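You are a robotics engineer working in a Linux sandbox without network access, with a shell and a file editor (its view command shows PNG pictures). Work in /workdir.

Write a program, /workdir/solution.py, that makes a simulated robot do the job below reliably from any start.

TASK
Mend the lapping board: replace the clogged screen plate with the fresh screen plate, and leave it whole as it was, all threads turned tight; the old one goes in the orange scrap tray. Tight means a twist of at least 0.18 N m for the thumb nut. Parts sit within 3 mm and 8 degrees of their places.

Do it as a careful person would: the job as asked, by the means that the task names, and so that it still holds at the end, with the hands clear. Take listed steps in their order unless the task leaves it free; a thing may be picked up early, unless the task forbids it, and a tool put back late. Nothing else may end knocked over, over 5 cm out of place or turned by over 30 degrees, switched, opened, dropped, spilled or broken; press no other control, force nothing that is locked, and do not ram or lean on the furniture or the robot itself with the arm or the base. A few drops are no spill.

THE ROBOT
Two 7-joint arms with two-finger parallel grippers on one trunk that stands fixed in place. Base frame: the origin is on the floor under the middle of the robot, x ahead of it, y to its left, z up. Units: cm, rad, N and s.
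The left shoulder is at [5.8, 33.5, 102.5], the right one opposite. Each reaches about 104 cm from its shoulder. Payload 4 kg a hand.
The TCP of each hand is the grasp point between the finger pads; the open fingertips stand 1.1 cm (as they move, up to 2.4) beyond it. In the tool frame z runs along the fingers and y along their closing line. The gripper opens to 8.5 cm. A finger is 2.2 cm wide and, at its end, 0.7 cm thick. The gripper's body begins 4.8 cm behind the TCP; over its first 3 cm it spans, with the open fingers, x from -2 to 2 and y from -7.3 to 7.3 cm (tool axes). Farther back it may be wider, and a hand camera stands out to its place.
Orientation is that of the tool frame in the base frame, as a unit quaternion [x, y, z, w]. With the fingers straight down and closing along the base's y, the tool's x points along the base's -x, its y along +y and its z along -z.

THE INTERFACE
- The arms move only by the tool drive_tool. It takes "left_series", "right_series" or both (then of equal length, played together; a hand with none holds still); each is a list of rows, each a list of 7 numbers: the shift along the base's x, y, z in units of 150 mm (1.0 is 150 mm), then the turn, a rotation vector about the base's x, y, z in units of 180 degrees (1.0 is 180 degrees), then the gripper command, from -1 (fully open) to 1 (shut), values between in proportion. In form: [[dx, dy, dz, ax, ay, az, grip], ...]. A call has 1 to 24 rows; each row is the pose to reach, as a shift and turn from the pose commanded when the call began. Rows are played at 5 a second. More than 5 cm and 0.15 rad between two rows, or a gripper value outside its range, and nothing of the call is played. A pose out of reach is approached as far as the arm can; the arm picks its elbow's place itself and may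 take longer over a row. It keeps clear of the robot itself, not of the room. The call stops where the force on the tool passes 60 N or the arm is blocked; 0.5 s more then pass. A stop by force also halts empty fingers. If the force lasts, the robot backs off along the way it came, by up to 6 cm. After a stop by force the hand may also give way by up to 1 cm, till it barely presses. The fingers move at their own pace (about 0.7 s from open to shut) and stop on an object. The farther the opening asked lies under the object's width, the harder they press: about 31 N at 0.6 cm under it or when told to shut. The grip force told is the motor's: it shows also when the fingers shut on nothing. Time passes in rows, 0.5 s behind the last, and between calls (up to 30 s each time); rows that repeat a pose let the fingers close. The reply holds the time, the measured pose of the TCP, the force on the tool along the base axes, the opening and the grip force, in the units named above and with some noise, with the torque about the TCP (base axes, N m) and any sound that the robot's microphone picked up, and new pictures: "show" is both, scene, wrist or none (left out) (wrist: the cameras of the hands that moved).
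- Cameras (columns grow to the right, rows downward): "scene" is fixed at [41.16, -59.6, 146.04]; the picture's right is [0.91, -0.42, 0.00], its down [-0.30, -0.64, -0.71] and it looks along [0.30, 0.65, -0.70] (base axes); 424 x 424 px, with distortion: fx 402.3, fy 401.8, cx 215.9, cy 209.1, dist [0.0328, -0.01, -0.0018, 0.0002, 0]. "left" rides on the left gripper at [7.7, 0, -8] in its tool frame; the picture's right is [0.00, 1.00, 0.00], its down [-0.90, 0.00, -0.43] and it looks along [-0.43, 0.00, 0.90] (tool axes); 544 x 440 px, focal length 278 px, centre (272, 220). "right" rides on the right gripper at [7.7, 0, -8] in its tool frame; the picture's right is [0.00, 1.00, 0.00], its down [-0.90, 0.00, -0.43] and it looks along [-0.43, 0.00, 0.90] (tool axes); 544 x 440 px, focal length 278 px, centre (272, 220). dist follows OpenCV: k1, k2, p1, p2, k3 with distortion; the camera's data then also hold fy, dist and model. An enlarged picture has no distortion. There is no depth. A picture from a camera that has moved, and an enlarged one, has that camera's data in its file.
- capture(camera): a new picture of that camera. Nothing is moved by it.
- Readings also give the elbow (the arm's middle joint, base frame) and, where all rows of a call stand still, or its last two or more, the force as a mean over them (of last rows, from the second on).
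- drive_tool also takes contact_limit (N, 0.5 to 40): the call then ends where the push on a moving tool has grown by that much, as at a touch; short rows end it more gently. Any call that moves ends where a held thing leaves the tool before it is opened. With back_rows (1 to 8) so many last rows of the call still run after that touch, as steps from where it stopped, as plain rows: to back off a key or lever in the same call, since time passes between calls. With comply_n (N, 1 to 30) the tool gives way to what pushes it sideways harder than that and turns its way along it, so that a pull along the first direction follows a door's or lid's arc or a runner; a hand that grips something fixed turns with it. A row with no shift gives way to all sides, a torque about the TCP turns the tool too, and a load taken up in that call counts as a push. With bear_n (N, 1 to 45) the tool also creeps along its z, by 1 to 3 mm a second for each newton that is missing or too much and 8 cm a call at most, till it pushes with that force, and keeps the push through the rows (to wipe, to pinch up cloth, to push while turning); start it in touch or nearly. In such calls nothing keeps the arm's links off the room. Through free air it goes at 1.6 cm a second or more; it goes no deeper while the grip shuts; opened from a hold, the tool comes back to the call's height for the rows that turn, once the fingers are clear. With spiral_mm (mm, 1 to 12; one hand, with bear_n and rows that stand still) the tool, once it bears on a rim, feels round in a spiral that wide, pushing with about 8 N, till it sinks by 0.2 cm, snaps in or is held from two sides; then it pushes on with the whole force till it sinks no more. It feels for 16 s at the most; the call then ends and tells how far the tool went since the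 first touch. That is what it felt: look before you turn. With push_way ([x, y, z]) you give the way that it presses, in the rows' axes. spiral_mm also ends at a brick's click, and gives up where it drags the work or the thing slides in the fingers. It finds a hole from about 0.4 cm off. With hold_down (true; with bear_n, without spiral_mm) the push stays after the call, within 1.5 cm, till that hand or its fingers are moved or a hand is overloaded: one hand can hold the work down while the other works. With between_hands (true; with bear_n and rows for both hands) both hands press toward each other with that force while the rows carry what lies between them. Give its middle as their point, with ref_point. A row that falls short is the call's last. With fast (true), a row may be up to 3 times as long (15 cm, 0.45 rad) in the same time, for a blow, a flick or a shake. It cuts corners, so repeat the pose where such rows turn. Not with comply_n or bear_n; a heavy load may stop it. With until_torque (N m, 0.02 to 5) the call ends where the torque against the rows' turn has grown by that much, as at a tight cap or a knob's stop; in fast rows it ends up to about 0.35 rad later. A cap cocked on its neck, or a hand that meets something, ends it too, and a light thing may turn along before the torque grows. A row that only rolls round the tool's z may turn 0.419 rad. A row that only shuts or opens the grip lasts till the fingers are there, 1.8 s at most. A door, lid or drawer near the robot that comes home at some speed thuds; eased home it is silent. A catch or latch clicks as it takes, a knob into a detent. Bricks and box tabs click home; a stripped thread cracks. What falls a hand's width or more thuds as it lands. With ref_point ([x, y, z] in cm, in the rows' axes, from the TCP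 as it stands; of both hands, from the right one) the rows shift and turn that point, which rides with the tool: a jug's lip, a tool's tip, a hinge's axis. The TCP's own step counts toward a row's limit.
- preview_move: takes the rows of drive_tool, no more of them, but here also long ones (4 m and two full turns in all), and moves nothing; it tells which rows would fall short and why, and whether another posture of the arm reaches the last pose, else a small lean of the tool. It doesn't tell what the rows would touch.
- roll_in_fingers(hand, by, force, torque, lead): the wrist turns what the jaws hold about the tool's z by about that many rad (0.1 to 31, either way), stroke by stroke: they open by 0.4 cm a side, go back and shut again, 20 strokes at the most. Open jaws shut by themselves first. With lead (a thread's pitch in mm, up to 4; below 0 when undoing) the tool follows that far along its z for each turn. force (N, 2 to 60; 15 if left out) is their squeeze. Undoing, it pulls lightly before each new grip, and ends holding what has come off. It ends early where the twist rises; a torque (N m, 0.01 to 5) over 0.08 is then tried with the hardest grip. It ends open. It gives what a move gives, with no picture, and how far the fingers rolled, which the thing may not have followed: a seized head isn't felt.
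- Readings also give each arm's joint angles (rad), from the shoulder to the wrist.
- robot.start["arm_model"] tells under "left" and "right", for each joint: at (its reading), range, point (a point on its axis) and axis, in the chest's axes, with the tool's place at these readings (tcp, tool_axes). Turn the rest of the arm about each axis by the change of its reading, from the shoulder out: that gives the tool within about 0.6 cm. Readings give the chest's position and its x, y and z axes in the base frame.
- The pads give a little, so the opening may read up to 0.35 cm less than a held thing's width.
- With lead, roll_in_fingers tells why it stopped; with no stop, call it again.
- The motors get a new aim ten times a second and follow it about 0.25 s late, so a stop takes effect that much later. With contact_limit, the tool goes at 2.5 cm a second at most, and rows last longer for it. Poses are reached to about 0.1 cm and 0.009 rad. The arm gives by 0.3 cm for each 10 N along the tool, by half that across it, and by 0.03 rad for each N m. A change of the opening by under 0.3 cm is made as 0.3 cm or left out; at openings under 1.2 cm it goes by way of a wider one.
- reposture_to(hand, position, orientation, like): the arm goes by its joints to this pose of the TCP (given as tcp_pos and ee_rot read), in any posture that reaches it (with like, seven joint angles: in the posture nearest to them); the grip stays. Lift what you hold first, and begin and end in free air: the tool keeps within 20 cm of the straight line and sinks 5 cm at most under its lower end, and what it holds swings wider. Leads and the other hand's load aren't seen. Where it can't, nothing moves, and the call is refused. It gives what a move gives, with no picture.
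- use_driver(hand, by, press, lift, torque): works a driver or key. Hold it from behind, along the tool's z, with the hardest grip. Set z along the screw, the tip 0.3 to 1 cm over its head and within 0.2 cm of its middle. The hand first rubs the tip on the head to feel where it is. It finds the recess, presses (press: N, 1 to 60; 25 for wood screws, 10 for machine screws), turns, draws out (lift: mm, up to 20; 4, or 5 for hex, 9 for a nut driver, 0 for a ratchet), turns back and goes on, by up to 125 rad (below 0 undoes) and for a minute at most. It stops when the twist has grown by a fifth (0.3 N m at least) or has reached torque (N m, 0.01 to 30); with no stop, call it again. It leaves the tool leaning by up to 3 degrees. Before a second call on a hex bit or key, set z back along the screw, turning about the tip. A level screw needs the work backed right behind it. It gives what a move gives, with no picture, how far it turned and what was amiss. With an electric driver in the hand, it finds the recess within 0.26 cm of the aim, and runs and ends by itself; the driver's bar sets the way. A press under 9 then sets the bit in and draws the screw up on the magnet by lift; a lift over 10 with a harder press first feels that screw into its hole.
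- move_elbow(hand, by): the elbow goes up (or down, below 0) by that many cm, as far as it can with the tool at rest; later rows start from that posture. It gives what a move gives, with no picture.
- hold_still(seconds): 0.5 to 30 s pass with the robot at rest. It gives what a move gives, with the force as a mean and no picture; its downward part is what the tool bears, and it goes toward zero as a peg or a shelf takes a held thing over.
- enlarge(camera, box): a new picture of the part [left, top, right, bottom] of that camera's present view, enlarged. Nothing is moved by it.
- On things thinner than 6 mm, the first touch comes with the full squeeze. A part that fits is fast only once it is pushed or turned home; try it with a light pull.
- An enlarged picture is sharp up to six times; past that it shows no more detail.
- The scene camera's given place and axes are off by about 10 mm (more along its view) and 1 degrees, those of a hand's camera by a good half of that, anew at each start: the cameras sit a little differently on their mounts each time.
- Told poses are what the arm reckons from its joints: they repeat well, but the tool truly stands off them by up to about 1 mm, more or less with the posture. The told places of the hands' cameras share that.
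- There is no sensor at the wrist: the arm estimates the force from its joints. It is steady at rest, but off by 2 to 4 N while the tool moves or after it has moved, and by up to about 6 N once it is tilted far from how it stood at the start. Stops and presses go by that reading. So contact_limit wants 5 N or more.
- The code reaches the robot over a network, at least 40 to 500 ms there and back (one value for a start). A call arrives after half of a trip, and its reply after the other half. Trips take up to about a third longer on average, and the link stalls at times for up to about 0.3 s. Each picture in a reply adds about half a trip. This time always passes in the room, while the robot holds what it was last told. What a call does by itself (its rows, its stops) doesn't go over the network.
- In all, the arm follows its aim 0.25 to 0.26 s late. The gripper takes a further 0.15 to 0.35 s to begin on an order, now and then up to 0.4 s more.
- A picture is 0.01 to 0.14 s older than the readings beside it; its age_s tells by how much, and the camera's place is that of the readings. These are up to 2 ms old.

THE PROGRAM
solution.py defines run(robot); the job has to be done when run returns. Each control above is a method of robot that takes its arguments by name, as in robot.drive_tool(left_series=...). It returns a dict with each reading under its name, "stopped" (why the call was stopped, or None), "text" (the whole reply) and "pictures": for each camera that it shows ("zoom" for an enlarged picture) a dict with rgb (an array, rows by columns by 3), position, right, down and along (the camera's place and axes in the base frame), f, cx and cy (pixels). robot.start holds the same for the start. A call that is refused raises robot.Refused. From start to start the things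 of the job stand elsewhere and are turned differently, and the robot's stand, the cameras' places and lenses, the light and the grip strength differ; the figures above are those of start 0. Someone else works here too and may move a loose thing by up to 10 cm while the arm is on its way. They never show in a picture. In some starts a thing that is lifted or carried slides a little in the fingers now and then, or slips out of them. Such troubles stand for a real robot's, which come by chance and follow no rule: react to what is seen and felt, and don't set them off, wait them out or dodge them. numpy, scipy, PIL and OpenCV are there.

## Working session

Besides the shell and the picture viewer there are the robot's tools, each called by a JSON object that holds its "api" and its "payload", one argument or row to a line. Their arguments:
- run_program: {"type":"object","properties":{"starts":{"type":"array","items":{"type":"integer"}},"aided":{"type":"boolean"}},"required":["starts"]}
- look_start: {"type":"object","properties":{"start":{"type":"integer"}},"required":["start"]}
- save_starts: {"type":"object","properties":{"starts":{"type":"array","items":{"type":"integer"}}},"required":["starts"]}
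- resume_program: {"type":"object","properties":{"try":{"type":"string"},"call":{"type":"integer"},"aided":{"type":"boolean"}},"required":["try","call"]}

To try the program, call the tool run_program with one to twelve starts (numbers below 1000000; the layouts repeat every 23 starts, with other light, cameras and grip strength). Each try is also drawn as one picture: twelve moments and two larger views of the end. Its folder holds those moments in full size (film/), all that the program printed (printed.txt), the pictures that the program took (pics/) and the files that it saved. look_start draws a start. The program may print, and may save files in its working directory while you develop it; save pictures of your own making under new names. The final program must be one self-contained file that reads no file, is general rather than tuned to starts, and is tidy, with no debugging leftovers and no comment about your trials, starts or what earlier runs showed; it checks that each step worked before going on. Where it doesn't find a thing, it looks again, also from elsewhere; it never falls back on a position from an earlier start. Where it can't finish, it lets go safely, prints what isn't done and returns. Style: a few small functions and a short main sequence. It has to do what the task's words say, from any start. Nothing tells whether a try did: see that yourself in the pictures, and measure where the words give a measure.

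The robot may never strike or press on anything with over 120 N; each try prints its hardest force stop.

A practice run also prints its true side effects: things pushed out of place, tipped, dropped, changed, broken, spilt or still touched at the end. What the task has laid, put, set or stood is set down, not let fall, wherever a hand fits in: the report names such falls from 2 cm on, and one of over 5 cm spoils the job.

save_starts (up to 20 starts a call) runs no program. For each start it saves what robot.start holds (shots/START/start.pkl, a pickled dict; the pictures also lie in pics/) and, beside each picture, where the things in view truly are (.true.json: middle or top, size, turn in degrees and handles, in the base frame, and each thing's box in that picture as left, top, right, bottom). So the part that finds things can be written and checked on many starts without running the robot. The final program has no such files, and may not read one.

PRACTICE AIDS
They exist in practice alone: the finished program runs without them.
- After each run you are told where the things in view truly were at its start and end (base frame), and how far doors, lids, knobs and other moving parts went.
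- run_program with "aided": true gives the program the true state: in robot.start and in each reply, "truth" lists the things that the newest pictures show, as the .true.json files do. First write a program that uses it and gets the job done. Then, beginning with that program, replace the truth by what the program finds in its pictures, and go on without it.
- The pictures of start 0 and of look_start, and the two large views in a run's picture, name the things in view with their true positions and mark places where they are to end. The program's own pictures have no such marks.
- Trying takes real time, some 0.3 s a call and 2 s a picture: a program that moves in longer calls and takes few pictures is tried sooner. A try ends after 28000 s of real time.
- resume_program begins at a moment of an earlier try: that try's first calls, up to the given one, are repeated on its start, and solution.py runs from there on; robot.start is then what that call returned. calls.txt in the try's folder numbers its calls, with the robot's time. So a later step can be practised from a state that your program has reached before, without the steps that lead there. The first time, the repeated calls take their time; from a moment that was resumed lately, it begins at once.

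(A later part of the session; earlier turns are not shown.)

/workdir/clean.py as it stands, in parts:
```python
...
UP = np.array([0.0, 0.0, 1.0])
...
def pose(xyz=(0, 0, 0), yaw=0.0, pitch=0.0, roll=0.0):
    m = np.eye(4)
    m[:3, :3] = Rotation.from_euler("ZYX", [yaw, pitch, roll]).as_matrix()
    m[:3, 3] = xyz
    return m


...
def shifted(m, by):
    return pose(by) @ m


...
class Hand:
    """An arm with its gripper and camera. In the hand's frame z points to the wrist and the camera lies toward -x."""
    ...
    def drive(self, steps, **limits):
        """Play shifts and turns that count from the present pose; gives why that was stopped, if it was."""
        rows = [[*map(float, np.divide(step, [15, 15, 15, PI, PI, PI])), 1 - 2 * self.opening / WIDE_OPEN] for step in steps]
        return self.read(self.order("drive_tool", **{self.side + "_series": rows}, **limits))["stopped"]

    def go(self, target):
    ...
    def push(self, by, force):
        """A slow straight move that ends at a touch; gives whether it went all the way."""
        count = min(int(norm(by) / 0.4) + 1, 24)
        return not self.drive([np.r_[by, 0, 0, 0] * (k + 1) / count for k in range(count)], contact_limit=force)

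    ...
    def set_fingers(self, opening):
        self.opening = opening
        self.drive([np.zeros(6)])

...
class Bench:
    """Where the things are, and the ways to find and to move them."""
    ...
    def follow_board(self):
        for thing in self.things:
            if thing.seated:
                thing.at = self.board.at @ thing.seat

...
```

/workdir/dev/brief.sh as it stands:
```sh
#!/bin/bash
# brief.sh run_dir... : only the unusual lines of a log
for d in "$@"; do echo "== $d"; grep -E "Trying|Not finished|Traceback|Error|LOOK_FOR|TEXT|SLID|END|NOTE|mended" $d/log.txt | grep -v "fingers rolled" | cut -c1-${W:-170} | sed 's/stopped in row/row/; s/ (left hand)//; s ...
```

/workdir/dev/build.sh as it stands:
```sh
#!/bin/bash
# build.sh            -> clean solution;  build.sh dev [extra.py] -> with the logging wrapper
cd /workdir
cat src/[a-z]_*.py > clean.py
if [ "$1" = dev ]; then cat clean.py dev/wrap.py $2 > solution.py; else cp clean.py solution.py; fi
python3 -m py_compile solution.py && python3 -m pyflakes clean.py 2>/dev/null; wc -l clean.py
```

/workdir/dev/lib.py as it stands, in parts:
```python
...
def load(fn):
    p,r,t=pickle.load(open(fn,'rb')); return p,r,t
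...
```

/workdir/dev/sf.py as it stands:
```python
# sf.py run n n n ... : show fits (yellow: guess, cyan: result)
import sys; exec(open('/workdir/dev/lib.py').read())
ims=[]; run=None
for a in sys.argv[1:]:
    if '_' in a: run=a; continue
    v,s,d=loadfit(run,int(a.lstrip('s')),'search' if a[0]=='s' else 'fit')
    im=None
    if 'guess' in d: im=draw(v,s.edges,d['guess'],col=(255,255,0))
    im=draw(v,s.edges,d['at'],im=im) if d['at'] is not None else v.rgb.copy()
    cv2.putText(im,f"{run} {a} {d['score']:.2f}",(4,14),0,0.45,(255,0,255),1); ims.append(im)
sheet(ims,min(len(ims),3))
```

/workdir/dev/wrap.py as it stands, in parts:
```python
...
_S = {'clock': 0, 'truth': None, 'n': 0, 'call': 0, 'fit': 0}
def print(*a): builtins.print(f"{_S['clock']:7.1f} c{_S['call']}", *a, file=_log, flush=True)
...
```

```bash
cd /workdir; cut -c1-200 runs/018_start71/log.txt
```

```text
    0.0 c0 NOTE joints left [2.4, -0.785, 1.414, 1.527, 0.784, 1.712, 2.232]
    8.4 c1 NOTE joints left [-0.553, 0.422, -1.056, 1.435, 0.365, 1.497, 2.651] [47.05, 27.2, 107.98] [0.0, 0.1, 0.1]
    8.4 c1 NOTE joints right [-0.127, 0.576, -0.785, 1.415, 0.408, 1.318, 2.463]
    8.4 c1 NOTE joints right [-0.127, 0.576, -0.785, 1.415, 0.408, 1.318, 2.463] [51.6, -17.02, 99.45] [0.0, 0.0, 0.0]
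   30.3 c11   search1 BOARD z=75.2 [(0.15, [71.8, 13.1])] 1.7s
   30.3 c11   search2 BOARD z=75.2 [(0.49, [71.8, 12.1])] 1.7s
   30.3 c11   search3 BOARD z=75.2 [(0.33, [72.4, 14.1])] 1.6s
   30.3 c11   search4 BOARD z=75.2 [(0.43, [72.1, 12.8])] 1.6s
   30.3 c11   search5 TRAY z=76.8 [(0.67, [69.6, -14.7]), (0.17, [81.3, -14.7]), (0.15, [57.8, -14.3])] 0.6s
   30.3 c11   search6 TRAY z=76.8 [] 0.6s
   30.3 c11   search7 TRAY z=76.8 [(0.44, [69.2, -14.3]), (0.14, [57.5, -13.6]), (0.14, [63.2, -24.3])] 0.6s
   30.3 c11   search8 TRAY z=76.8 [(0.37, [68.5, -13.6]), (0.14, [56.7, -13.2])] 0.6s
   30.3 c11   search9 FRESH_PLATE z=76.0 [] 1.2s
   30.3 c11   search10 FRESH_PLATE z=76.0 [(0.29, [78.3, 39.1])] 1.3s
   30.3 c11   search11 FRESH_PLATE z=76.0 [] 1.3s
   30.3 c11   search12 FRESH_PLATE z=76.0 [(0.13, [78.6, 39.7])] 1.3s
   30.3 c11 CALIBRATE ['right', 'thumb nut']
   51.9 c15   fit1 NUT 0.74 [68.93, 3.64, 82.06] [-19.3, 0.0, 0.0] d=[0.13, 1.06, 0.76] [0.0, 0.0, 0.0] | true [69.1, 3.2, 80.5] yaw -108.0 tilt 0
   54.4 c17   fit2 NUT 0.73 [68.92, 3.7, 81.4] [0.0, 0.0, 0.0] d=[-0.01, 0.05, 0.1] [0.0, 0.0, 0.0] | true [69.1, 3.2, 80.5] yaw -108.0 tilt 0
   59.0 c19   fit3 NUT 0.69 [69.37, 3.36, 81.27] [0.0, 0.0, 0.0] d=[0.41, -0.13, -0.03] [0.0, 0.0, 0.0] | true [69.1, 3.2, 80.5] yaw -108.0 tilt 0
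   63.5 c21   fit4 NUT 0.64 [69.14, 3.21, 81.32] [0.0, 0.0, 0.0] d=[0.05, 0.03, 0.02] [0.0, 0.0, 0.0] | true [69.1, 3.2, 80.5] yaw -108.0 tilt 0
   68.3 c23   fit5 NUT 0.71 [69.12, 3.23, 81.37] [0.0, 0.0, 0.0] d=[0.02, 0.03, 0.07] [0.0, 0.0, 0.0] | true [69.1, 3.2, 80.5] yaw -108.0 tilt 0
   68.3 c23   -> [0.25, -0.2, 0.64] [0.06, 0.8, 0.11]
   68.3 c23 CALIBRATE ['left', 'thumb nut']
   78.9 c27   fit6 NUT 0.77 [68.92, 3.37, 82.44] [-19.3, 0.0, 0.0] d=[-0.23, 0.08, 1.14] [0.0, 0.0, 0.0] | true [69.1, 3.2, 80.5] yaw -108.0 tilt 0
   81.4 c29   fit7 NUT 0.76 [68.92, 3.34, 81.47] [0.0, 0.0, 0.0] d=[0.0, -0.02, 0.17] [0.0, 0.0, 0.0] | true [69.1, 3.2, 80.5] yaw -108.0 tilt 0
   86.1 c31   fit8 NUT 0.61 [69.18, 3.35, 81.46] [0.0, 0.0, 0.0] d=[0.28, -0.04, 0.16] [0.0, 0.0, 0.0] | true [69.1, 3.2, 80.5] yaw -108.0 tilt 0
   90.8 c33   fit9 NUT 0.69 [69.09, 3.21, 81.32] [0.0, 0.0, 0.0] d=[0.04, -0.02, 0.02] [0.0, 0.0, 0.0] | true [69.1, 3.2, 80.5] yaw -108.0 tilt 0
   95.4 c35   fit10 NUT 0.66 [69.1, 3.21, 81.37] [0.0, 0.0, 0.0] d=[0.03, -0.03, 0.07] [0.0, 0.0, 0.0] | true [69.1, 3.2, 80.5] yaw -108.0 tilt 0
   95.4 c35   -> [0.05, -0.62, 0.91] [0.12, 0.07, -0.13]
   95.4 c35 DRAW_NEAR []
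   99.9 c37   fit11 BOARD 0.71 [72.17, 12.68, 75.2] [-108.7, 0.0, 0.0] d=[0.05, -0.22, 0.0] [0.0, 0.0, 0.6] | true [72.3, 12.7, 77.5] yaw -108.0 tilt 0
   99.9 c38   fit12 NUT 0.70 [75.38, 22.16, 81.33] [-18.7, 0.0, 0.0] d=[0.0, 0.01, 0.03] [0.0, 0.0, 0.0] | true [75.4, 22.2, 80.5] yaw -108.0 tilt 0
  113.5 c45 LET_GO []
  115.4 c46   -> [74.83, 22.42, 82.57] [160.6, 12.2, -0.2]
  115.4 c46 LOOK_FOR ['lapping board']
  119.3 c49   search13 BOARD z=75.2 [(0.52, [72.0, 12.9])] 1.3s
  123.2 c51   fit13 BOARD 0.71 [72.07, 12.82, 75.2] [-107.7, 0.0, 0.0] d=[0.02, 0.07, 0.0] [0.0, 0.0, -0.8] | true [72.1, 12.8, 77.5] yaw -108.0 tilt 0
  125.7 c53   fit14 BOARD 0.74 [72.06, 12.8, 75.2] [-107.6, 0.0, 0.0] d=[0.02, -0.01, 0.0] [0.0, 0.0, 0.0] | true [72.1, 12.8, 77.5] yaw -108.0 tilt 0
  125.7 c53   plan guide fence right [-1.16, 2.2, 0.99] [0.0, 34.4, 0.0] 0.0s
  125.7 c53   spot guide fence [59.5, 17.0, 75.9] [-120.0, 0.0, 0.0]
  125.7 c53   plan nylon collar left [-0.47, 0.0, 1.85] [180.0, 11.5, 0.0] 0.1s
  125.7 c53 STRAY_PART []
  128.7 c55   search14 CLAMP z=75.7 [] 0.4s
  128.7 c55   search15 CLAMP z=78.2 [(0.48, [74.6, 22.4])] 0.4s
  131.5 c57   search16 COLLAR z=75.3 [] 0.1s
  131.5 c57   search17 COLLAR z=79.8 [] 0.1s
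  134.5 c59   search18 CLAMP z=75.7 [] 0.4s
  134.5 c59   search19 CLAMP z=78.2 [] 0.4s
  137.4 c61   search20 COLLAR z=75.3 [] 0.1s
  137.4 c61   search21 COLLAR z=79.8 [] 0.0s
  137.4 c61 The board is mended.
  143.3 c63 joints left [-0.55, -0.78, -1.06, 0.53, -0.03, 0.86, -1.41] [2.4, 1.16, 1.41, 1.84, 0.78, 1.71, 2.65]
  143.3 c63 joints right [-0.13, 0.16, -0.78, 0.39, -0.08, 1.15, -1.4] [0.57, 1.21, 0.16, 1.84, 0.41, 1.55, 2.46]
  143.3 c63 END cpu 23
```

```bash
cd /workdir && cat > dev/faults.py <<'E'

# ---- injected faults (dev only). DROPS: {(name, n-th take): (rise, (dx, dy))}; SKIPS: stack indices; BLIND: stack indices
_takes = {}
_fetch0, _take0, _feel0 = Bench.fetch, Hand.take, Hand.feel_to
def take(self, thing, hold):
    r = _take0(self, thing, hold)
    n = _takes[thing.name] = _takes.get(thing.name, 0) + 1
    _S['drop'] = DROPS.get((thing.name, n))
    return r
def feel_to(self, z, force, beyond=0.0):
    if _S.get('drop') and self.load:
        (rise, side), _S['drop'] = _S['drop'], None
        print('NOTE fault: drop', self.load.name, rise, side)
        self.push(rise * UP, 10)
        if any(side): self.go(shifted(self.at, (*side, 0)))
        self.set_fingers(self.width + 0.7); self.drive([np.zeros(6)] * 3); self.set_fingers(0)
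    return _feel0(self, z, force, beyond)
Hand.take, Hand.feel_to = take, feel_to
_put_on, _bed = put_on, Bench.bed_is_ready
def put_on(bench, part):
    k = bench.stack.index(part)
    if k in SHIFTS:
        d = SHIFTS.pop(k); print('NOTE fault: belief shifted', part.name, d); part.at = shifted(part.at, (d[0], d[1], 0)) @ pose(yaw=d[2])
    if k in SKIPS:
        SKIPS.remove(k); print('NOTE fault: skipped', part.name, k); part.seated = True; bench.follow_board(); return
    _put_on(bench, part)
def bed(self, hand, part):
    k = self.stack.index(part)
    if k in BLIND:
        BLIND.remove(k); return True
    return _bed(self, hand, part)
Bench.bed_is_ready = bed
E
cat > dev/x5.py <<'E'
DROPS = {('thumb nut', 1): (1.5, (0, 0)), ('nylon collar', 1): (3, (0, 0)), ('guide fence', 1): (3, (0, 0)),
         ('screen clamp', 1): (5, (-3, 0)), ('clogged screen plate', 1): (6, (-5, -6))}
SHIFTS = {0: (-5, 7, 0.5), 3: (4, -8, 0.4)}
SKIPS, BLIND = [2, 4, 6], [7]
E
cat dev/x5.py dev/faults.py > dev/x.py; dev/build.sh dev dev/x.py
```

```text
1151 clean.py
```

{"api": "run_program", "payload": {
  "starts": [71],
  "aided": true
}}

```text
start 71: the program ran to its end; ended at 926 s after 362 calls; force stops 0; side effects: none; picture: runs/019_start71/film.png
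truly, at the start (base frame, cm): lapping board middle [72.3, 12.7, 77.5], turned -108.0 degrees; fresh screen plate middle [78.9, 38.9, 75.6], turned -18.0 degrees; guide fence middle [72.3, 12.7, 78.0], turned -108.0 degrees; screen clamp middle [75.4, 22.2, 77.6], turned -108.0 degrees; nylon collar middle [75.4, 22.2, 79.4], turned -108.0 degrees; screen clamp middle [69.1, 3.2, 77.6], turned -108.0 degrees; nylon collar middle [69.1, 3.2, 79.4], turned -108.0 degrees; thumb nut middle [75.4, 22.2, 80.5], turned -108.0 degrees; thumb nut middle [69.1, 3.2, 80.5], turned -108.0 degrees; clogged screen plate middle [72.3, 12.7, 76.6], turned -108.0 degrees; orange scrap tray top [69.5, -15.0, 74.4], turned -90.0 degrees; scrap tray middle [69.5, -15.0, 75.4], turned -90.0 degrees; wax band pattern middle [64.9, -33.7, 76.3], turned -90.0 degrees; wax signet pattern middle [69.5, -33.7, 76.4], turned -90.0 degrees; wax band pattern middle [64.9, -37.9, 76.3], turned -90.0 degrees; wax signet pattern middle [69.5, -37.9, 76.4], turned -90.0 degrees
truly, at the end (base frame, cm): lapping board middle [72.1, 12.8, 77.5], turned -107.0 degrees; fresh screen plate middle [78.9, 38.9, 75.6], turned -18.0 degrees; guide fence middle [56.3, 17.7, 74.5], turned -105.0 degrees; screen clamp middle [75.1, 22.3, 77.6], turned -101.0 degrees; nylon collar middle [65.1, 34.5, 74.4], turned -112.0 degrees; screen clamp middle [62.9, 4.5, 75.5], turned -156.0 degrees; nylon collar middle [61.6, 7.5, 74.4], turned -51.0 degrees; thumb nut middle [70.5, 32.1, 74.7], turned 0.0 degrees; thumb nut middle [58.5, 0.0, 74.7], turned -48.0 degrees; clogged screen plate middle [72.2, 12.8, 76.6], turned -107.0 degrees; orange scrap tray top [69.5, -15.0, 74.4], turned -90.0 degrees; wax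 band pattern middle [64.9, -42.1, 76.3], turned -90.0 degrees; wax band pattern middle [64.9, -37.9, 76.3], turned -90.0 degrees; wax band pattern middle [64.9, -33.7, 76.3], turned -90.0 degrees; wax signet pattern middle [69.5, -42.1, 76.4], turned -90.0 degrees; wax signet pattern middle [69.5, -37.9, 76.4], turned -90.0 degrees
```

```bash
cd /workdir; dev/brief.sh runs/019_start71; grep -n "NOTE fault" runs/019_start71/log.txt | cut -c1-100; ls runs | tail -3
```

```text
== runs/019_start71
  115.3 c43 LOOK_FOR ['lapping board']
  256.7 c76 NOTE fault: drop thumb nut 1.5 (0, 0)
  264.1 c80 Trying again: the thumb nut has left the fingers.
  265.6 c81 LOOK_FOR ['thumb nut']
  377.9 c124 NOTE fault: drop nylon collar 3 (0, 0)
  386.2 c128 Trying again: the nylon collar has left the fingers.
  387.6 c129 LOOK_FOR ['nylon collar']
  644.0 c223 NOTE fault: drop guide fence 3 (0, 0)
  651.7 c227 Trying again: the guide fence has left the fingers.
  653.4 c228 LOOK_FOR ['guide fence']
  730.0 c266 NOTE fault: drop screen clamp 5 (-3, 0)
  740.3 c271 Trying again: the screen clamp has left the fingers.
  741.8 c272 LOOK_FOR ['screen clamp']
  797.3 c306 Trying again: the fingers met something above the screen clamp.
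  814.0 c315 Trying again: the fingers met something above the screen clamp.
  839.2 c326 Trying again: the fingers met something above the screen clamp.
  864.7 c337 Trying again: the fingers met something above the screen clamp.
  887.1 c346 Trying again: the fingers met something above the screen clamp.
  905.8 c353 Trying again: the fingers met something above the screen clamp.
  911.9 c355    TEXT ['right hand out of reach, approached as far as the arm can: row 16 (row 16: joint 4 at its end (1 is at the shoulder); short by 0.3 cm and 0.105 rad
  913.5 c356    TEXT ['right hand out of reach, approached as far as the arm can: row 1 (row 1: joint 4 at its end (1 is at the shoulder); short by 0.4 cm and 0.052 rad)'
  914.9 c357    TEXT ['right hand out of reach, approached as far as the arm can: row 1 (row 1: joint 4 at its end (1 is at the shoulder); short by 0.3 cm and 0.052 rad)'
  916.4 c358    TEXT ['right hand out of reach, approached as far as the arm can: row 1 (row 1: joint 4 at its end (1 is at the shoulder); short by 0.4 cm and 0.052 rad)'
  917.9 c359    TEXT ['right hand out of reach, approached as far as the arm can: row 1 (row 1: joint 4 at its end (1 is at the shoulder); short by 0.3 cm and 0.052 rad)'
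  919.3 c360    TEXT ['right hand out of reach, approached as far as the arm can: row 1 (row 1: joint 4 at its end (1 is at the shoulder); short by 0.3 cm and 0.052 rad)'
  919.3 c360 Trying again: the right arm falls short.
  919.3 c360 Not finished: a screen clamp could not be taken off.
  925.6 c362 END cpu 44
63:  256.7 c76 NOTE fault: drop thumb nut 1.5 (0, 0)
102:  377.9 c124 NOTE fault: drop nylon collar 3 (0, 0)
175:  644.0 c223 NOTE fault: drop guide fence 3 (0, 0)
204:  730.0 c266 NOTE fault: drop screen clamp 5 (-3, 0)
017_start90
018_start71
019_start71
```

```bash
cd /workdir && sed -n '63,85p;102,122p;175,270p' runs/019_start71/log.txt | grep -v stroke | cut -c1-220
```

```text
  256.7 c76 NOTE fault: drop thumb nut 1.5 (0, 0)
  264.1 c80 Trying again: the thumb nut has left the fingers.
  264.1 c80 LET_GO []
  265.6 c81   -> [68.99, 3.25, 85.39] [-44.9, 0.2, 0.2]
  265.6 c81 LOOK_FOR ['thumb nut']
  270.9 c83   search14 NUT z=76.0 [] 0.1s
  270.9 c83   search15 NUT z=81.3 [(0.66, [69.1, 3.2]), (0.51, [75.2, 22.2])] 0.1s
  274.0 c85   fit18 NUT 0.78 [69.02, 3.28, 81.8] [0.0, 0.0, 0.0] d=[-0.06, 0.05, 0.5] [0.0, 0.0, 0.0] | true [69.1, 3.3, 81.1] yaw 150.0 tilt 0
  276.6 c87   fit19 NUT 0.66 [69.06, 3.26, 81.8] [0.0, 0.0, 0.0] d=[0.04, -0.02, 0.0] [0.0, 0.0, 0.0] | true [69.1, 3.3, 81.1] yaw 150.0 tilt 0
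  276.6 c87 PARK ['thumb nut']
  276.6 c87 UNSCREW ['thumb nut']
  276.6 c87 DRAW_NEAR []
  278.8 c89   fit20 BOARD 0.77 [72.17, 12.79, 75.2] [-107.7, 0.0, 0.0] d=[-0.0, 0.06, 0.0] [0.0, 0.0, 0.1] | true [72.1, 12.8, 77.5] yaw -108.0 tilt 0
  278.8 c90   fit21 NUT 0.69 [69.04, 3.28, 81.79] [-17.7, 0.0, 0.0] d=[-0.09, -0.01, 0.49] [0.0, 0.0, 0.0] | true [69.1, 3.3, 81.1] yaw 150.0 tilt 0
  311.1 c97    stop left [69.08, 3.28, 82.87] F [0.3, 0.8, 1.7] w 2.8 stopped in row 3 (left hand): contact
  325.9 c100    stop left [69.0, 3.3, 82.93] F [0.1, 0.0, 0.6] w 2.8 stopped in row 3 (left hand): contact
  377.9 c124 NOTE fault: drop nylon collar 3 (0, 0)
  386.2 c128 Trying again: the nylon collar has left the fingers.
  386.2 c128 LET_GO []
  387.6 c129   -> [69.04, 3.34, 84.54] [162.5, 0.0, 0.0]
  387.6 c129 LOOK_FOR ['nylon collar']
  389.7 c131   search16 COLLAR z=75.3 [(0.61, [68.7, 3.5])] 0.1s
  389.7 c131   search17 COLLAR z=79.8 [(0.74, [69.2, 3.3])] 0.1s
  392.8 c133   fit28 COLLAR 0.90 [69.06, 3.33, 79.67] [0.0, 0.0, 0.0] d=[-0.16, -0.0, -0.13] [0.0, 0.0, 0.0] | true [69.1, 3.3, 79.4] yaw -108.0 tilt 0
  395.5 c135   fit29 COLLAR 0.70 [69.09, 3.34, 79.67] [0.0, 0.0, 0.0] d=[0.03, 0.0, 0.0] [0.0, 0.0, 0.0] | true [69.1, 3.3, 79.4] yaw -108.0 tilt 0
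  395.5 c135 PARK ['nylon collar']
  395.5 c135   plan nylon collar left [0.0, 0.0, 1.68] [120.0, 0.0, 0.0] 0.1s
  399.1 c137   fit30 BOARD 0.73 [72.09, 12.82, 75.2] [-107.6, 0.0, 0.0] d=[0.0, -0.09, 0.0] [0.0, 0.0, 0.1] | true [72.1, 12.8, 77.5] yaw -107.0 tilt 0
  399.1 c138   fit31 COLLAR 0.68 [69.06, 3.37, 79.8] [-17.6, 0.0, 0.0] d=[-0.03, 0.07, 0.0] [0.0, 0.0, 0.0] | true [69.1, 3.3, 79.4] yaw -108.0 tilt 0
  406.2 c141 TAKE ['nylon collar', '[-0.0, 0.0, -1.71] [-120.0, 0.0, 0.0]']
  406.2 c142   fit32 COLLAR 0.60 [68.99, 3.41, 79.61] [-17.7, -2.7, 0.1] d=[-0.04, 0.04, -0.19] [0.0, -2.7, 0.0] | true [69.0, 3.3, 79.4] yaw -107.0 tilt 0
  406.2 c142   -> left [69.01, 3.36, 81.51] [102.3, -0.2, -0.0] w 1.99 gf 30.1 stretch 70.8
  409.9 c143   spot nylon collar [61.5, 7.5, 74.8] [37.5, 0.0, 0.0]
  413.1 c145   fit33 COLLAR 0.67 [61.39, 7.47, 82.84] [37.5, -2.5, -0.2] d=[-0.05, 0.06, -0.24] [-0.0, -2.3, -0.0] | true [61.5, 7.4, 82.7] yaw -52.0 tilt 0
  425.3 c150    stop left [61.53, 7.5, 76.53] F [0.8, 0.0, 1.9] w 1.99 stopped in row 23 (left hand): contact
  425.3 c150 LET_GO []
  426.8 c151   -> [61.53, 7.5, 76.53] [157.5, -0.3, 0.1]
  644.0 c223 NOTE fault: drop guide fence 3 (0, 0)
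  651.7 c227 Trying again: the guide fence has left the fingers.
  651.7 c227 LET_GO []
  653.4 c228   -> [74.49, 13.24, 83.01] [-107.5, 34.3, 0.5]
  653.4 c228 LOOK_FOR ['guide fence']
  664.6 c233   search18 FENCE z=76.4 [(0.41, [71.9, 12.4]), (0.15, [75.1, 7.5]), (0.14, [77.7, 15.5])] 0.9s
  664.6 c233   search19 FENCE z=79.0 [(0.56, [72.2, 13.0]), (0.14, [70.8, -13.5]), (0.14, [75.4, 8.1]), (0.13, [77.4, 15.3])] 0.9s
  669.0 c235   fit48 FENCE 0.80 [72.06, 12.81, 78.86] [-107.6, 0.2, 2.3] d=[0.19, -0.11, -0.14] [2.3, 0.2, -0.7] | true [72.0, 12.8, 78.0] yaw -107.0 tilt 0
  671.4 c237   fit49 FENCE 0.77 [72.03, 12.85, 78.86] [-107.5, 0.2, 2.3] d=[-0.02, -0.04, 0.0] [-0.0, 0.0, 0.0] | true [72.0, 12.8, 78.0] yaw -107.0 tilt 0
  671.4 c237 PARK ['guide fence']
  671.4 c237   plan guide fence right [3.82, 2.2, 1.01] [180.0, -20.1, 0.0] 0.0s
  682.5 c241   fit50 BOARD 0.75 [72.28, 12.9, 75.2] [-108.0, 0.0, 0.0] d=[-0.14, 0.23, 0.0] [0.0, 0.0, -0.5] | true [72.1, 12.8, 77.5] yaw -107.0 tilt 0
  682.5 c242   fit51 FENCE 0.80 [72.13, 12.75, 79.0] [-107.8, 0.0, 0.0] d=[0.19, -0.09, 0.0] [0.0, 0.0, 0.2] | true [72.0, 12.8, 78.0] yaw -107.0 tilt 0
  692.0 c246 TAKE ['guide fence', '[3.19, 2.2, -2.18] [180.0, -20.1, -0.0]']
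  692.0 c247   fit52 FENCE 0.72 [72.12, 12.85, 78.97] [-108.5, 0.3, 0.1] d=[-0.07, -0.0, -0.03] [0.0, 0.2, -0.2] | true [72.1, 12.8, 78.1] yaw -108.0 tilt 0
  692.0 c247   -> right [73.01, 8.54, 79.95] [71.7, -20.1, -0.1] w 1.2 gf 31.2 stretch 71.7
  696.5 c248   spot guide fence [56.5, 17.5, 75.9] [-105.0, 0.0, 0.0]
  698.9 c250   fit53 FENCE 0.73 [56.49, 17.62, 84.08] [-105.2, 0.4, -0.2] d=[-0.08, -0.0, -0.05] [0.0, 0.2, -0.4] | true [56.5, 17.6, 83.2] yaw -105.0 tilt 0
  711.3 c255    stop right [57.7, 13.36, 76.86] F [0.0, 0.8, -0.3] w 1.2 stopped in row 23 (right hand): contact
  711.3 c255 LET_GO []
  713.0 c256   -> [57.62, 13.4, 76.86] [75.2, -20.1, 0.1]
  716.5 c259   fit54 FENCE 0.84 [56.14, 17.66, 75.46] [-105.3, 0.1, 14.0] d=[-0.01, 0.0, -0.0] [0.0, 0.0, -0.4] | true [56.3, 17.7, 74.5] yaw -105.0 tilt 14
  716.5 c259 PARK ['screen clamp']
  716.5 c259   plan screen clamp right [-0.46, 0.0, 1.44] [180.0, 11.5, 0.0] 0.0s
  721.3 c261   fit55 BOARD 0.66 [72.16, 12.81, 75.2] [-107.8, 0.0, 0.0] d=[0.13, -0.08, 0.0] [0.0, 0.0, 0.2] | true [72.1, 12.8, 77.5] yaw -107.0 tilt 0
  721.3 c262   fit56 CLAMP 0.77 [69.08, 3.24, 78.2] [-17.8, 0.0, 0.0] d=[-0.0, -0.05, 0.0] [0.0, 0.0, 0.0] | true [69.1, 3.3, 77.6] yaw -108.0 tilt 0
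  730.0 c265 TAKE ['screen clamp', '[-0.16, 0.0, -1.52] [-180.0, 11.5, 0.0]']
  730.0 c266   fit57 CLAMP 0.68 [69.09, 3.25, 78.12] [-17.7, 0.2, -0.1] d=[0.0, -0.02, -0.08] [0.0, 0.4, 0.2] | true [69.1, 3.3, 77.6] yaw -108.0 tilt 0
  730.0 c266   -> right [68.65, 3.41, 79.66] [162.1, 11.6, 0.1] w 2.8 gf 29.9 stretch 69.3
  730.0 c266 NOTE fault: drop screen clamp 5 (-3, 0)
  740.3 c271 Trying again: the screen clamp has left the fingers.
  740.3 c271 LET_GO []
  741.8 c272   -> [65.66, 3.41, 84.67] [162.1, 11.3, 0.1]
  741.8 c272 LOOK_FOR ['screen clamp']
  751.1 c276   search20 CLAMP z=75.7 [(0.58, [62.7, 4.6]), (0.53, [69.9, 3.0])] 0.4s
  751.1 c276   search21 CLAMP z=78.2 [(0.55, [75.2, 22.3]), (0.52, [69.8, 2.8])] 0.4s
  754.7 c278   fit58 CLAMP 0.58 [62.64, 4.56, 75.43] [110.9, 0.0, 0.0] d=[-0.07, 0.06, -0.27] [0.0, 0.0, 1.5] | true [62.9, 4.5, 75.5] yaw -155.0 tilt 23
  757.2 c280   fit59 CLAMP 0.38 [62.67, 4.76, 75.43] [111.5, 0.0, 0.0] d=[0.17, -0.1, 0.0] [0.0, 0.0, 0.6] | true [62.9, 4.5, 75.5] yaw -155.0 tilt 23
  759.8 c282   fit60 CLAMP 0.45 [70.93, 1.25, 77.23] [162.3, 0.0, 0.0] d=[-1.49, 1.36, 1.53] [0.0, 0.0, -1.8] | true [62.9, 4.5, 75.5] yaw -155.0 tilt 23
  762.3 c284   fit61 CLAMP 0.23 [71.09, 1.49, 77.23] [162.3, 0.0, 0.0] d=[-0.08, -0.28, 0.0] [0.0, 0.0, -0.0] | true [62.9, 4.5, 75.5] yaw -155.0 tilt 23
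  765.2 c286   search22 CLAMP z=75.7 [(0.65, [62.8, 4.6]), (0.59, [53.6, 8.1]), (0.49, [70.4, 2.7])] 0.4s
  765.2 c286   search23 CLAMP z=78.2 [(0.67, [54.3, 7.9]), (0.63, [58.9, 25.3]), (0.51, [62.5, 4.8]), (0.49, [68.5, 3.3])] 0.4s
  768.8 c288   fit62 CLAMP 0.54 [53.5, 8.05, 76.9] [163.9, 0.0, 0.0] d=[0.82, 0.07, -1.3] [0.0, 0.0, -0.2] | true [62.9, 4.5, 75.5] yaw -155.0 tilt 23
  771.3 c290   fit63 CLAMP 0.29 [53.77, 7.62, 76.9] [165.8, 0.0, 0.0] d=[-0.38, 0.33, 0.0] [0.0, 0.0, 1.9] | true [62.9, 4.5, 75.5] yaw -155.0 tilt 23
  773.8 c292   fit64 CLAMP 0.58 [62.66, 4.57, 75.38] [110.9, 0.0, 0.0] d=[-0.02, 0.19, -0.32] [0.0, 0.0, 1.5] | true [62.9, 4.5, 75.5] yaw -155.0 tilt 23
  776.2 c294   fit65 CLAMP 0.37 [62.69, 4.78, 75.38] [111.5, 0.0, 0.0] d=[0.19, -0.1, 0.0] [0.0, 0.0, 0.6] | true [62.9, 4.5, 75.5] yaw -155.0 tilt 23
  778.7 c296   fit66 CLAMP 0.64 [68.45, 3.23, 77.11] [162.3, 0.0, 0.0] d=[-0.0, 0.1, -1.09] [0.0, 0.0, -1.7] | true [62.9, 4.5, 75.5] yaw -155.0 tilt 23
  781.1 c298   fit67 CLAMP 0.53 [68.43, 3.18, 77.11] [162.5, 0.0, 0.0] d=[-0.0, 0.06, 0.0] [0.0, 0.0, 0.1] | true [62.9, 4.5, 75.5] yaw -155.0 tilt 23
  781.1 c298 PARK ['screen clamp']
  781.1 c298   plan screen clamp left [1.31, 0.0, 1.49] [0.0, 34.4, 0.0] 0.0s
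  784.3 c300   fit68 CLAMP 0.55 [68.46, 3.28, 77.11] [162.6, 0.0, 0.0] d=[0.01, -0.11, 0.0] [0.0, 0.0, 0.2] | true [62.9, 4.5, 75.5] yaw -155.0 tilt 23
  795.8 c305    stop left [67.2, 3.67, 79.38] F [-1.8, 1.8, 2.4] w 4.2 stopped in row 16 (left hand): contact
  797.3 c306    stop left [67.18, 3.69, 79.38] F [-2.4, 2.5, 2.1] w 4.2 stopped in row 2 (left hand): contact
  797.3 c306 Trying again: the fingers met something above the screen clamp.
  797.3 c306 PARK ['screen clamp']
  797.3 c306   plan screen clamp left [1.31, 0.0, 1.49] [0.0, 34.4, 0.0] 0.0s
  800.9 c309   fit69 CLAMP 0.61 [68.48, 3.26, 77.11] [162.6, 0.0, 0.0] d=[-0.03, 0.02, 0.0] [0.0, 0.0, -0.0] | true [62.9, 4.5, 75.5] yaw -155.0 tilt 23
  812.5 c314    stop left [67.26, 3.67, 79.4] F [-1.8, 1.2, 2.9] w 4.2 stopped in row 16 (left hand): contact
  814.0 c315    stop left [67.25, 3.67, 79.4] F [-2.4, 1.8, 2.4] w 4.2 stopped in row 3 (left hand): contact
  814.0 c315 Trying again: the fingers met something above the screen clamp.
  814.0 c315 PARK ['screen clamp']
  814.0 c315   plan screen clamp right [0.46, -0.0, 1.44] [180.0, -11.5, 0.0] 0.0s
  826.3 c320   fit70 CLAMP 0.61 [68.55, 3.23, 77.11] [162.3, 0.0, 0.0] d=[-0.07, 0.0, 0.0] [0.0, 0.0, -0.3] | true [62.9, 4.5, 75.5] yaw -155.0 tilt 23
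  837.4 c325    stop right [68.11, 3.38, 79.37] F [0.7, 1.8, 0.9] w 4.2 stopped in row 16 (right hand): contact
  839.2 c326    stop right [68.19, 3.53, 79.37] F [-0.8, 0.6, 1.3] w 4.2 stopped in row 3 (right hand): contact
  839.2 c326 Trying again: the fingers met something above the screen clamp.
  839.2 c326 PARK ['screen clamp']
  839.2 c326   plan screen clamp left [0.0, 0.0, 1.27] [0.0, 0.0, 0.0] 0.0s
  852.0 c331   fit71 CLAMP 0.57 [68.58, 3.22, 77.11] [162.7, 0.0, 0.0] d=[-0.04, -0.0, 0.0] [0.0, 0.0, 0.4] | true [62.9, 4.5, 75.5] yaw -155.0 tilt 23
  863.2 c336    stop left [68.53, 3.21, 79.14] F [-0.4, -0.2, 1.5] w 4.2 stopped in row 16 (left hand): contact
  864.7 c337    stop left [68.53, 3.18, 79.14] F [-1.4, -0.2, 1.4] w 4.2 stopped in row 2 (left hand): contact
  864.7 c337 Trying again: the fingers met something above the screen clamp.
  864.7 c337 PARK ['screen clamp']
  864.7 c337   plan screen clamp right [0.46, -0.0, 1.44] [180.0, -11.5, 0.0] 0.0s
  877.4 c342   fit72 CLAMP 0.59 [68.56, 3.21, 77.11] [162.4, 0.0, 0.0] d=[0.02, 0.01, 0.0] [0.0, 0.0, -0.3] | true [62.9, 4.5, 75.5] yaw -156.0 tilt 23
  885.8 c345    stop right [68.12, 3.39, 79.35] F [0.5, 1.0, 2.0] w 4.2 stopped in row 16 (right hand): contact
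  887.1 c346 Trying again: the fingers met something above the screen clamp.
  887.1 c346 PARK ['screen clamp']
  887.1 c346   plan screen clamp right [1.31, 0.0, 1.49] [0.0, 34.4, 0.0] 0.0s
  897.0 c350   fit73 CLAMP 0.52 [68.53, 3.25, 77.11] [162.6, 0.0, 0.0] d=[0.04, -0.02, 0.0] [0.0, 0.0, 0.2] | true [62.9, 4.5, 75.5] yaw -156.0 tilt 23
  904.0 c352    stop right [67.32, 3.69, 79.42] F [-1.0, 1.0, 1.8] w 4.2 stopped in row 16 (right hand): contact
  905.8 c353    stop right [67.33, 3.71, 79.41] F [-0.6, 0.3, 2.7] w 4.2 stopped in row 3 (right hand): contact
  905.8 c353 Trying again: the fingers met something above the screen clamp.
  905.8 c353 PARK ['screen clamp']
  905.8 c353   plan screen clamp right [0.8, -0.0, 1.51] [180.0, -20.1, 0.0] 0.0s
  911.9 c355    TEXT ['right hand out of reach, approached as far as the arm can: row 16 (row 16: joint 4 at its end (1 is at the shoulder); short by 0.3 cm and 0.105 rad)']
  913.5 c356    TEXT ['right hand out of reach, approached as far as the arm can: row 1 (row 1: joint 4 at its end (1 is at the shoulder); short by 0.4 cm and 0.052 rad)']
  914.9 c357    TEXT ['right hand out of reach, approached as far as the arm can: row 1 (row 1: joint 4 at its end (1 is at the shoulder); short by 0.3 cm and 0.052 rad)']
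  916.4 c358    TEXT ['right hand out of reach, approached as far as the arm can: row 1 (row 1: joint 4 at its end (1 is at the shoulder); short by 0.4 cm and 0.052 rad)']
  917.9 c359    TEXT ['right hand out of reach, approached as far as the arm can: row 1 (row 1: joint 4 at its end (1 is at the shoulder); short by 0.3 cm and 0.052 rad)']
  919.3 c360    TEXT ['right hand out of reach, approached as far as the arm can: row 1 (row 1: joint 4 at its end (1 is at the shoulder); short by 0.3 cm and 0.052 rad)']
  919.3 c360 Trying again: the right arm falls short.
  919.3 c360 Not finished: a screen clamp could not be taken off.
  925.6 c362 joints left [-0.55, -0.78, -1.18, 0.51, -1.04, -0.0, -2.57] [2.4, 1.34, 1.41, 1.95, 1.11, 1.71, 2.96]
  925.6 c362 joints right [-0.15, 0.15, -0.78, 0.02, -0.71, 0.51, -2.23] [1.25, 1.38, 0.75, 1.85, 0.47, 1.69, 2.46]
  925.6 c362 END cpu 44
```

```bash
cd /workdir && python3 dev/sf.py 019_start71 s20 58 59 62 66 67
```

```text
(no output)
```

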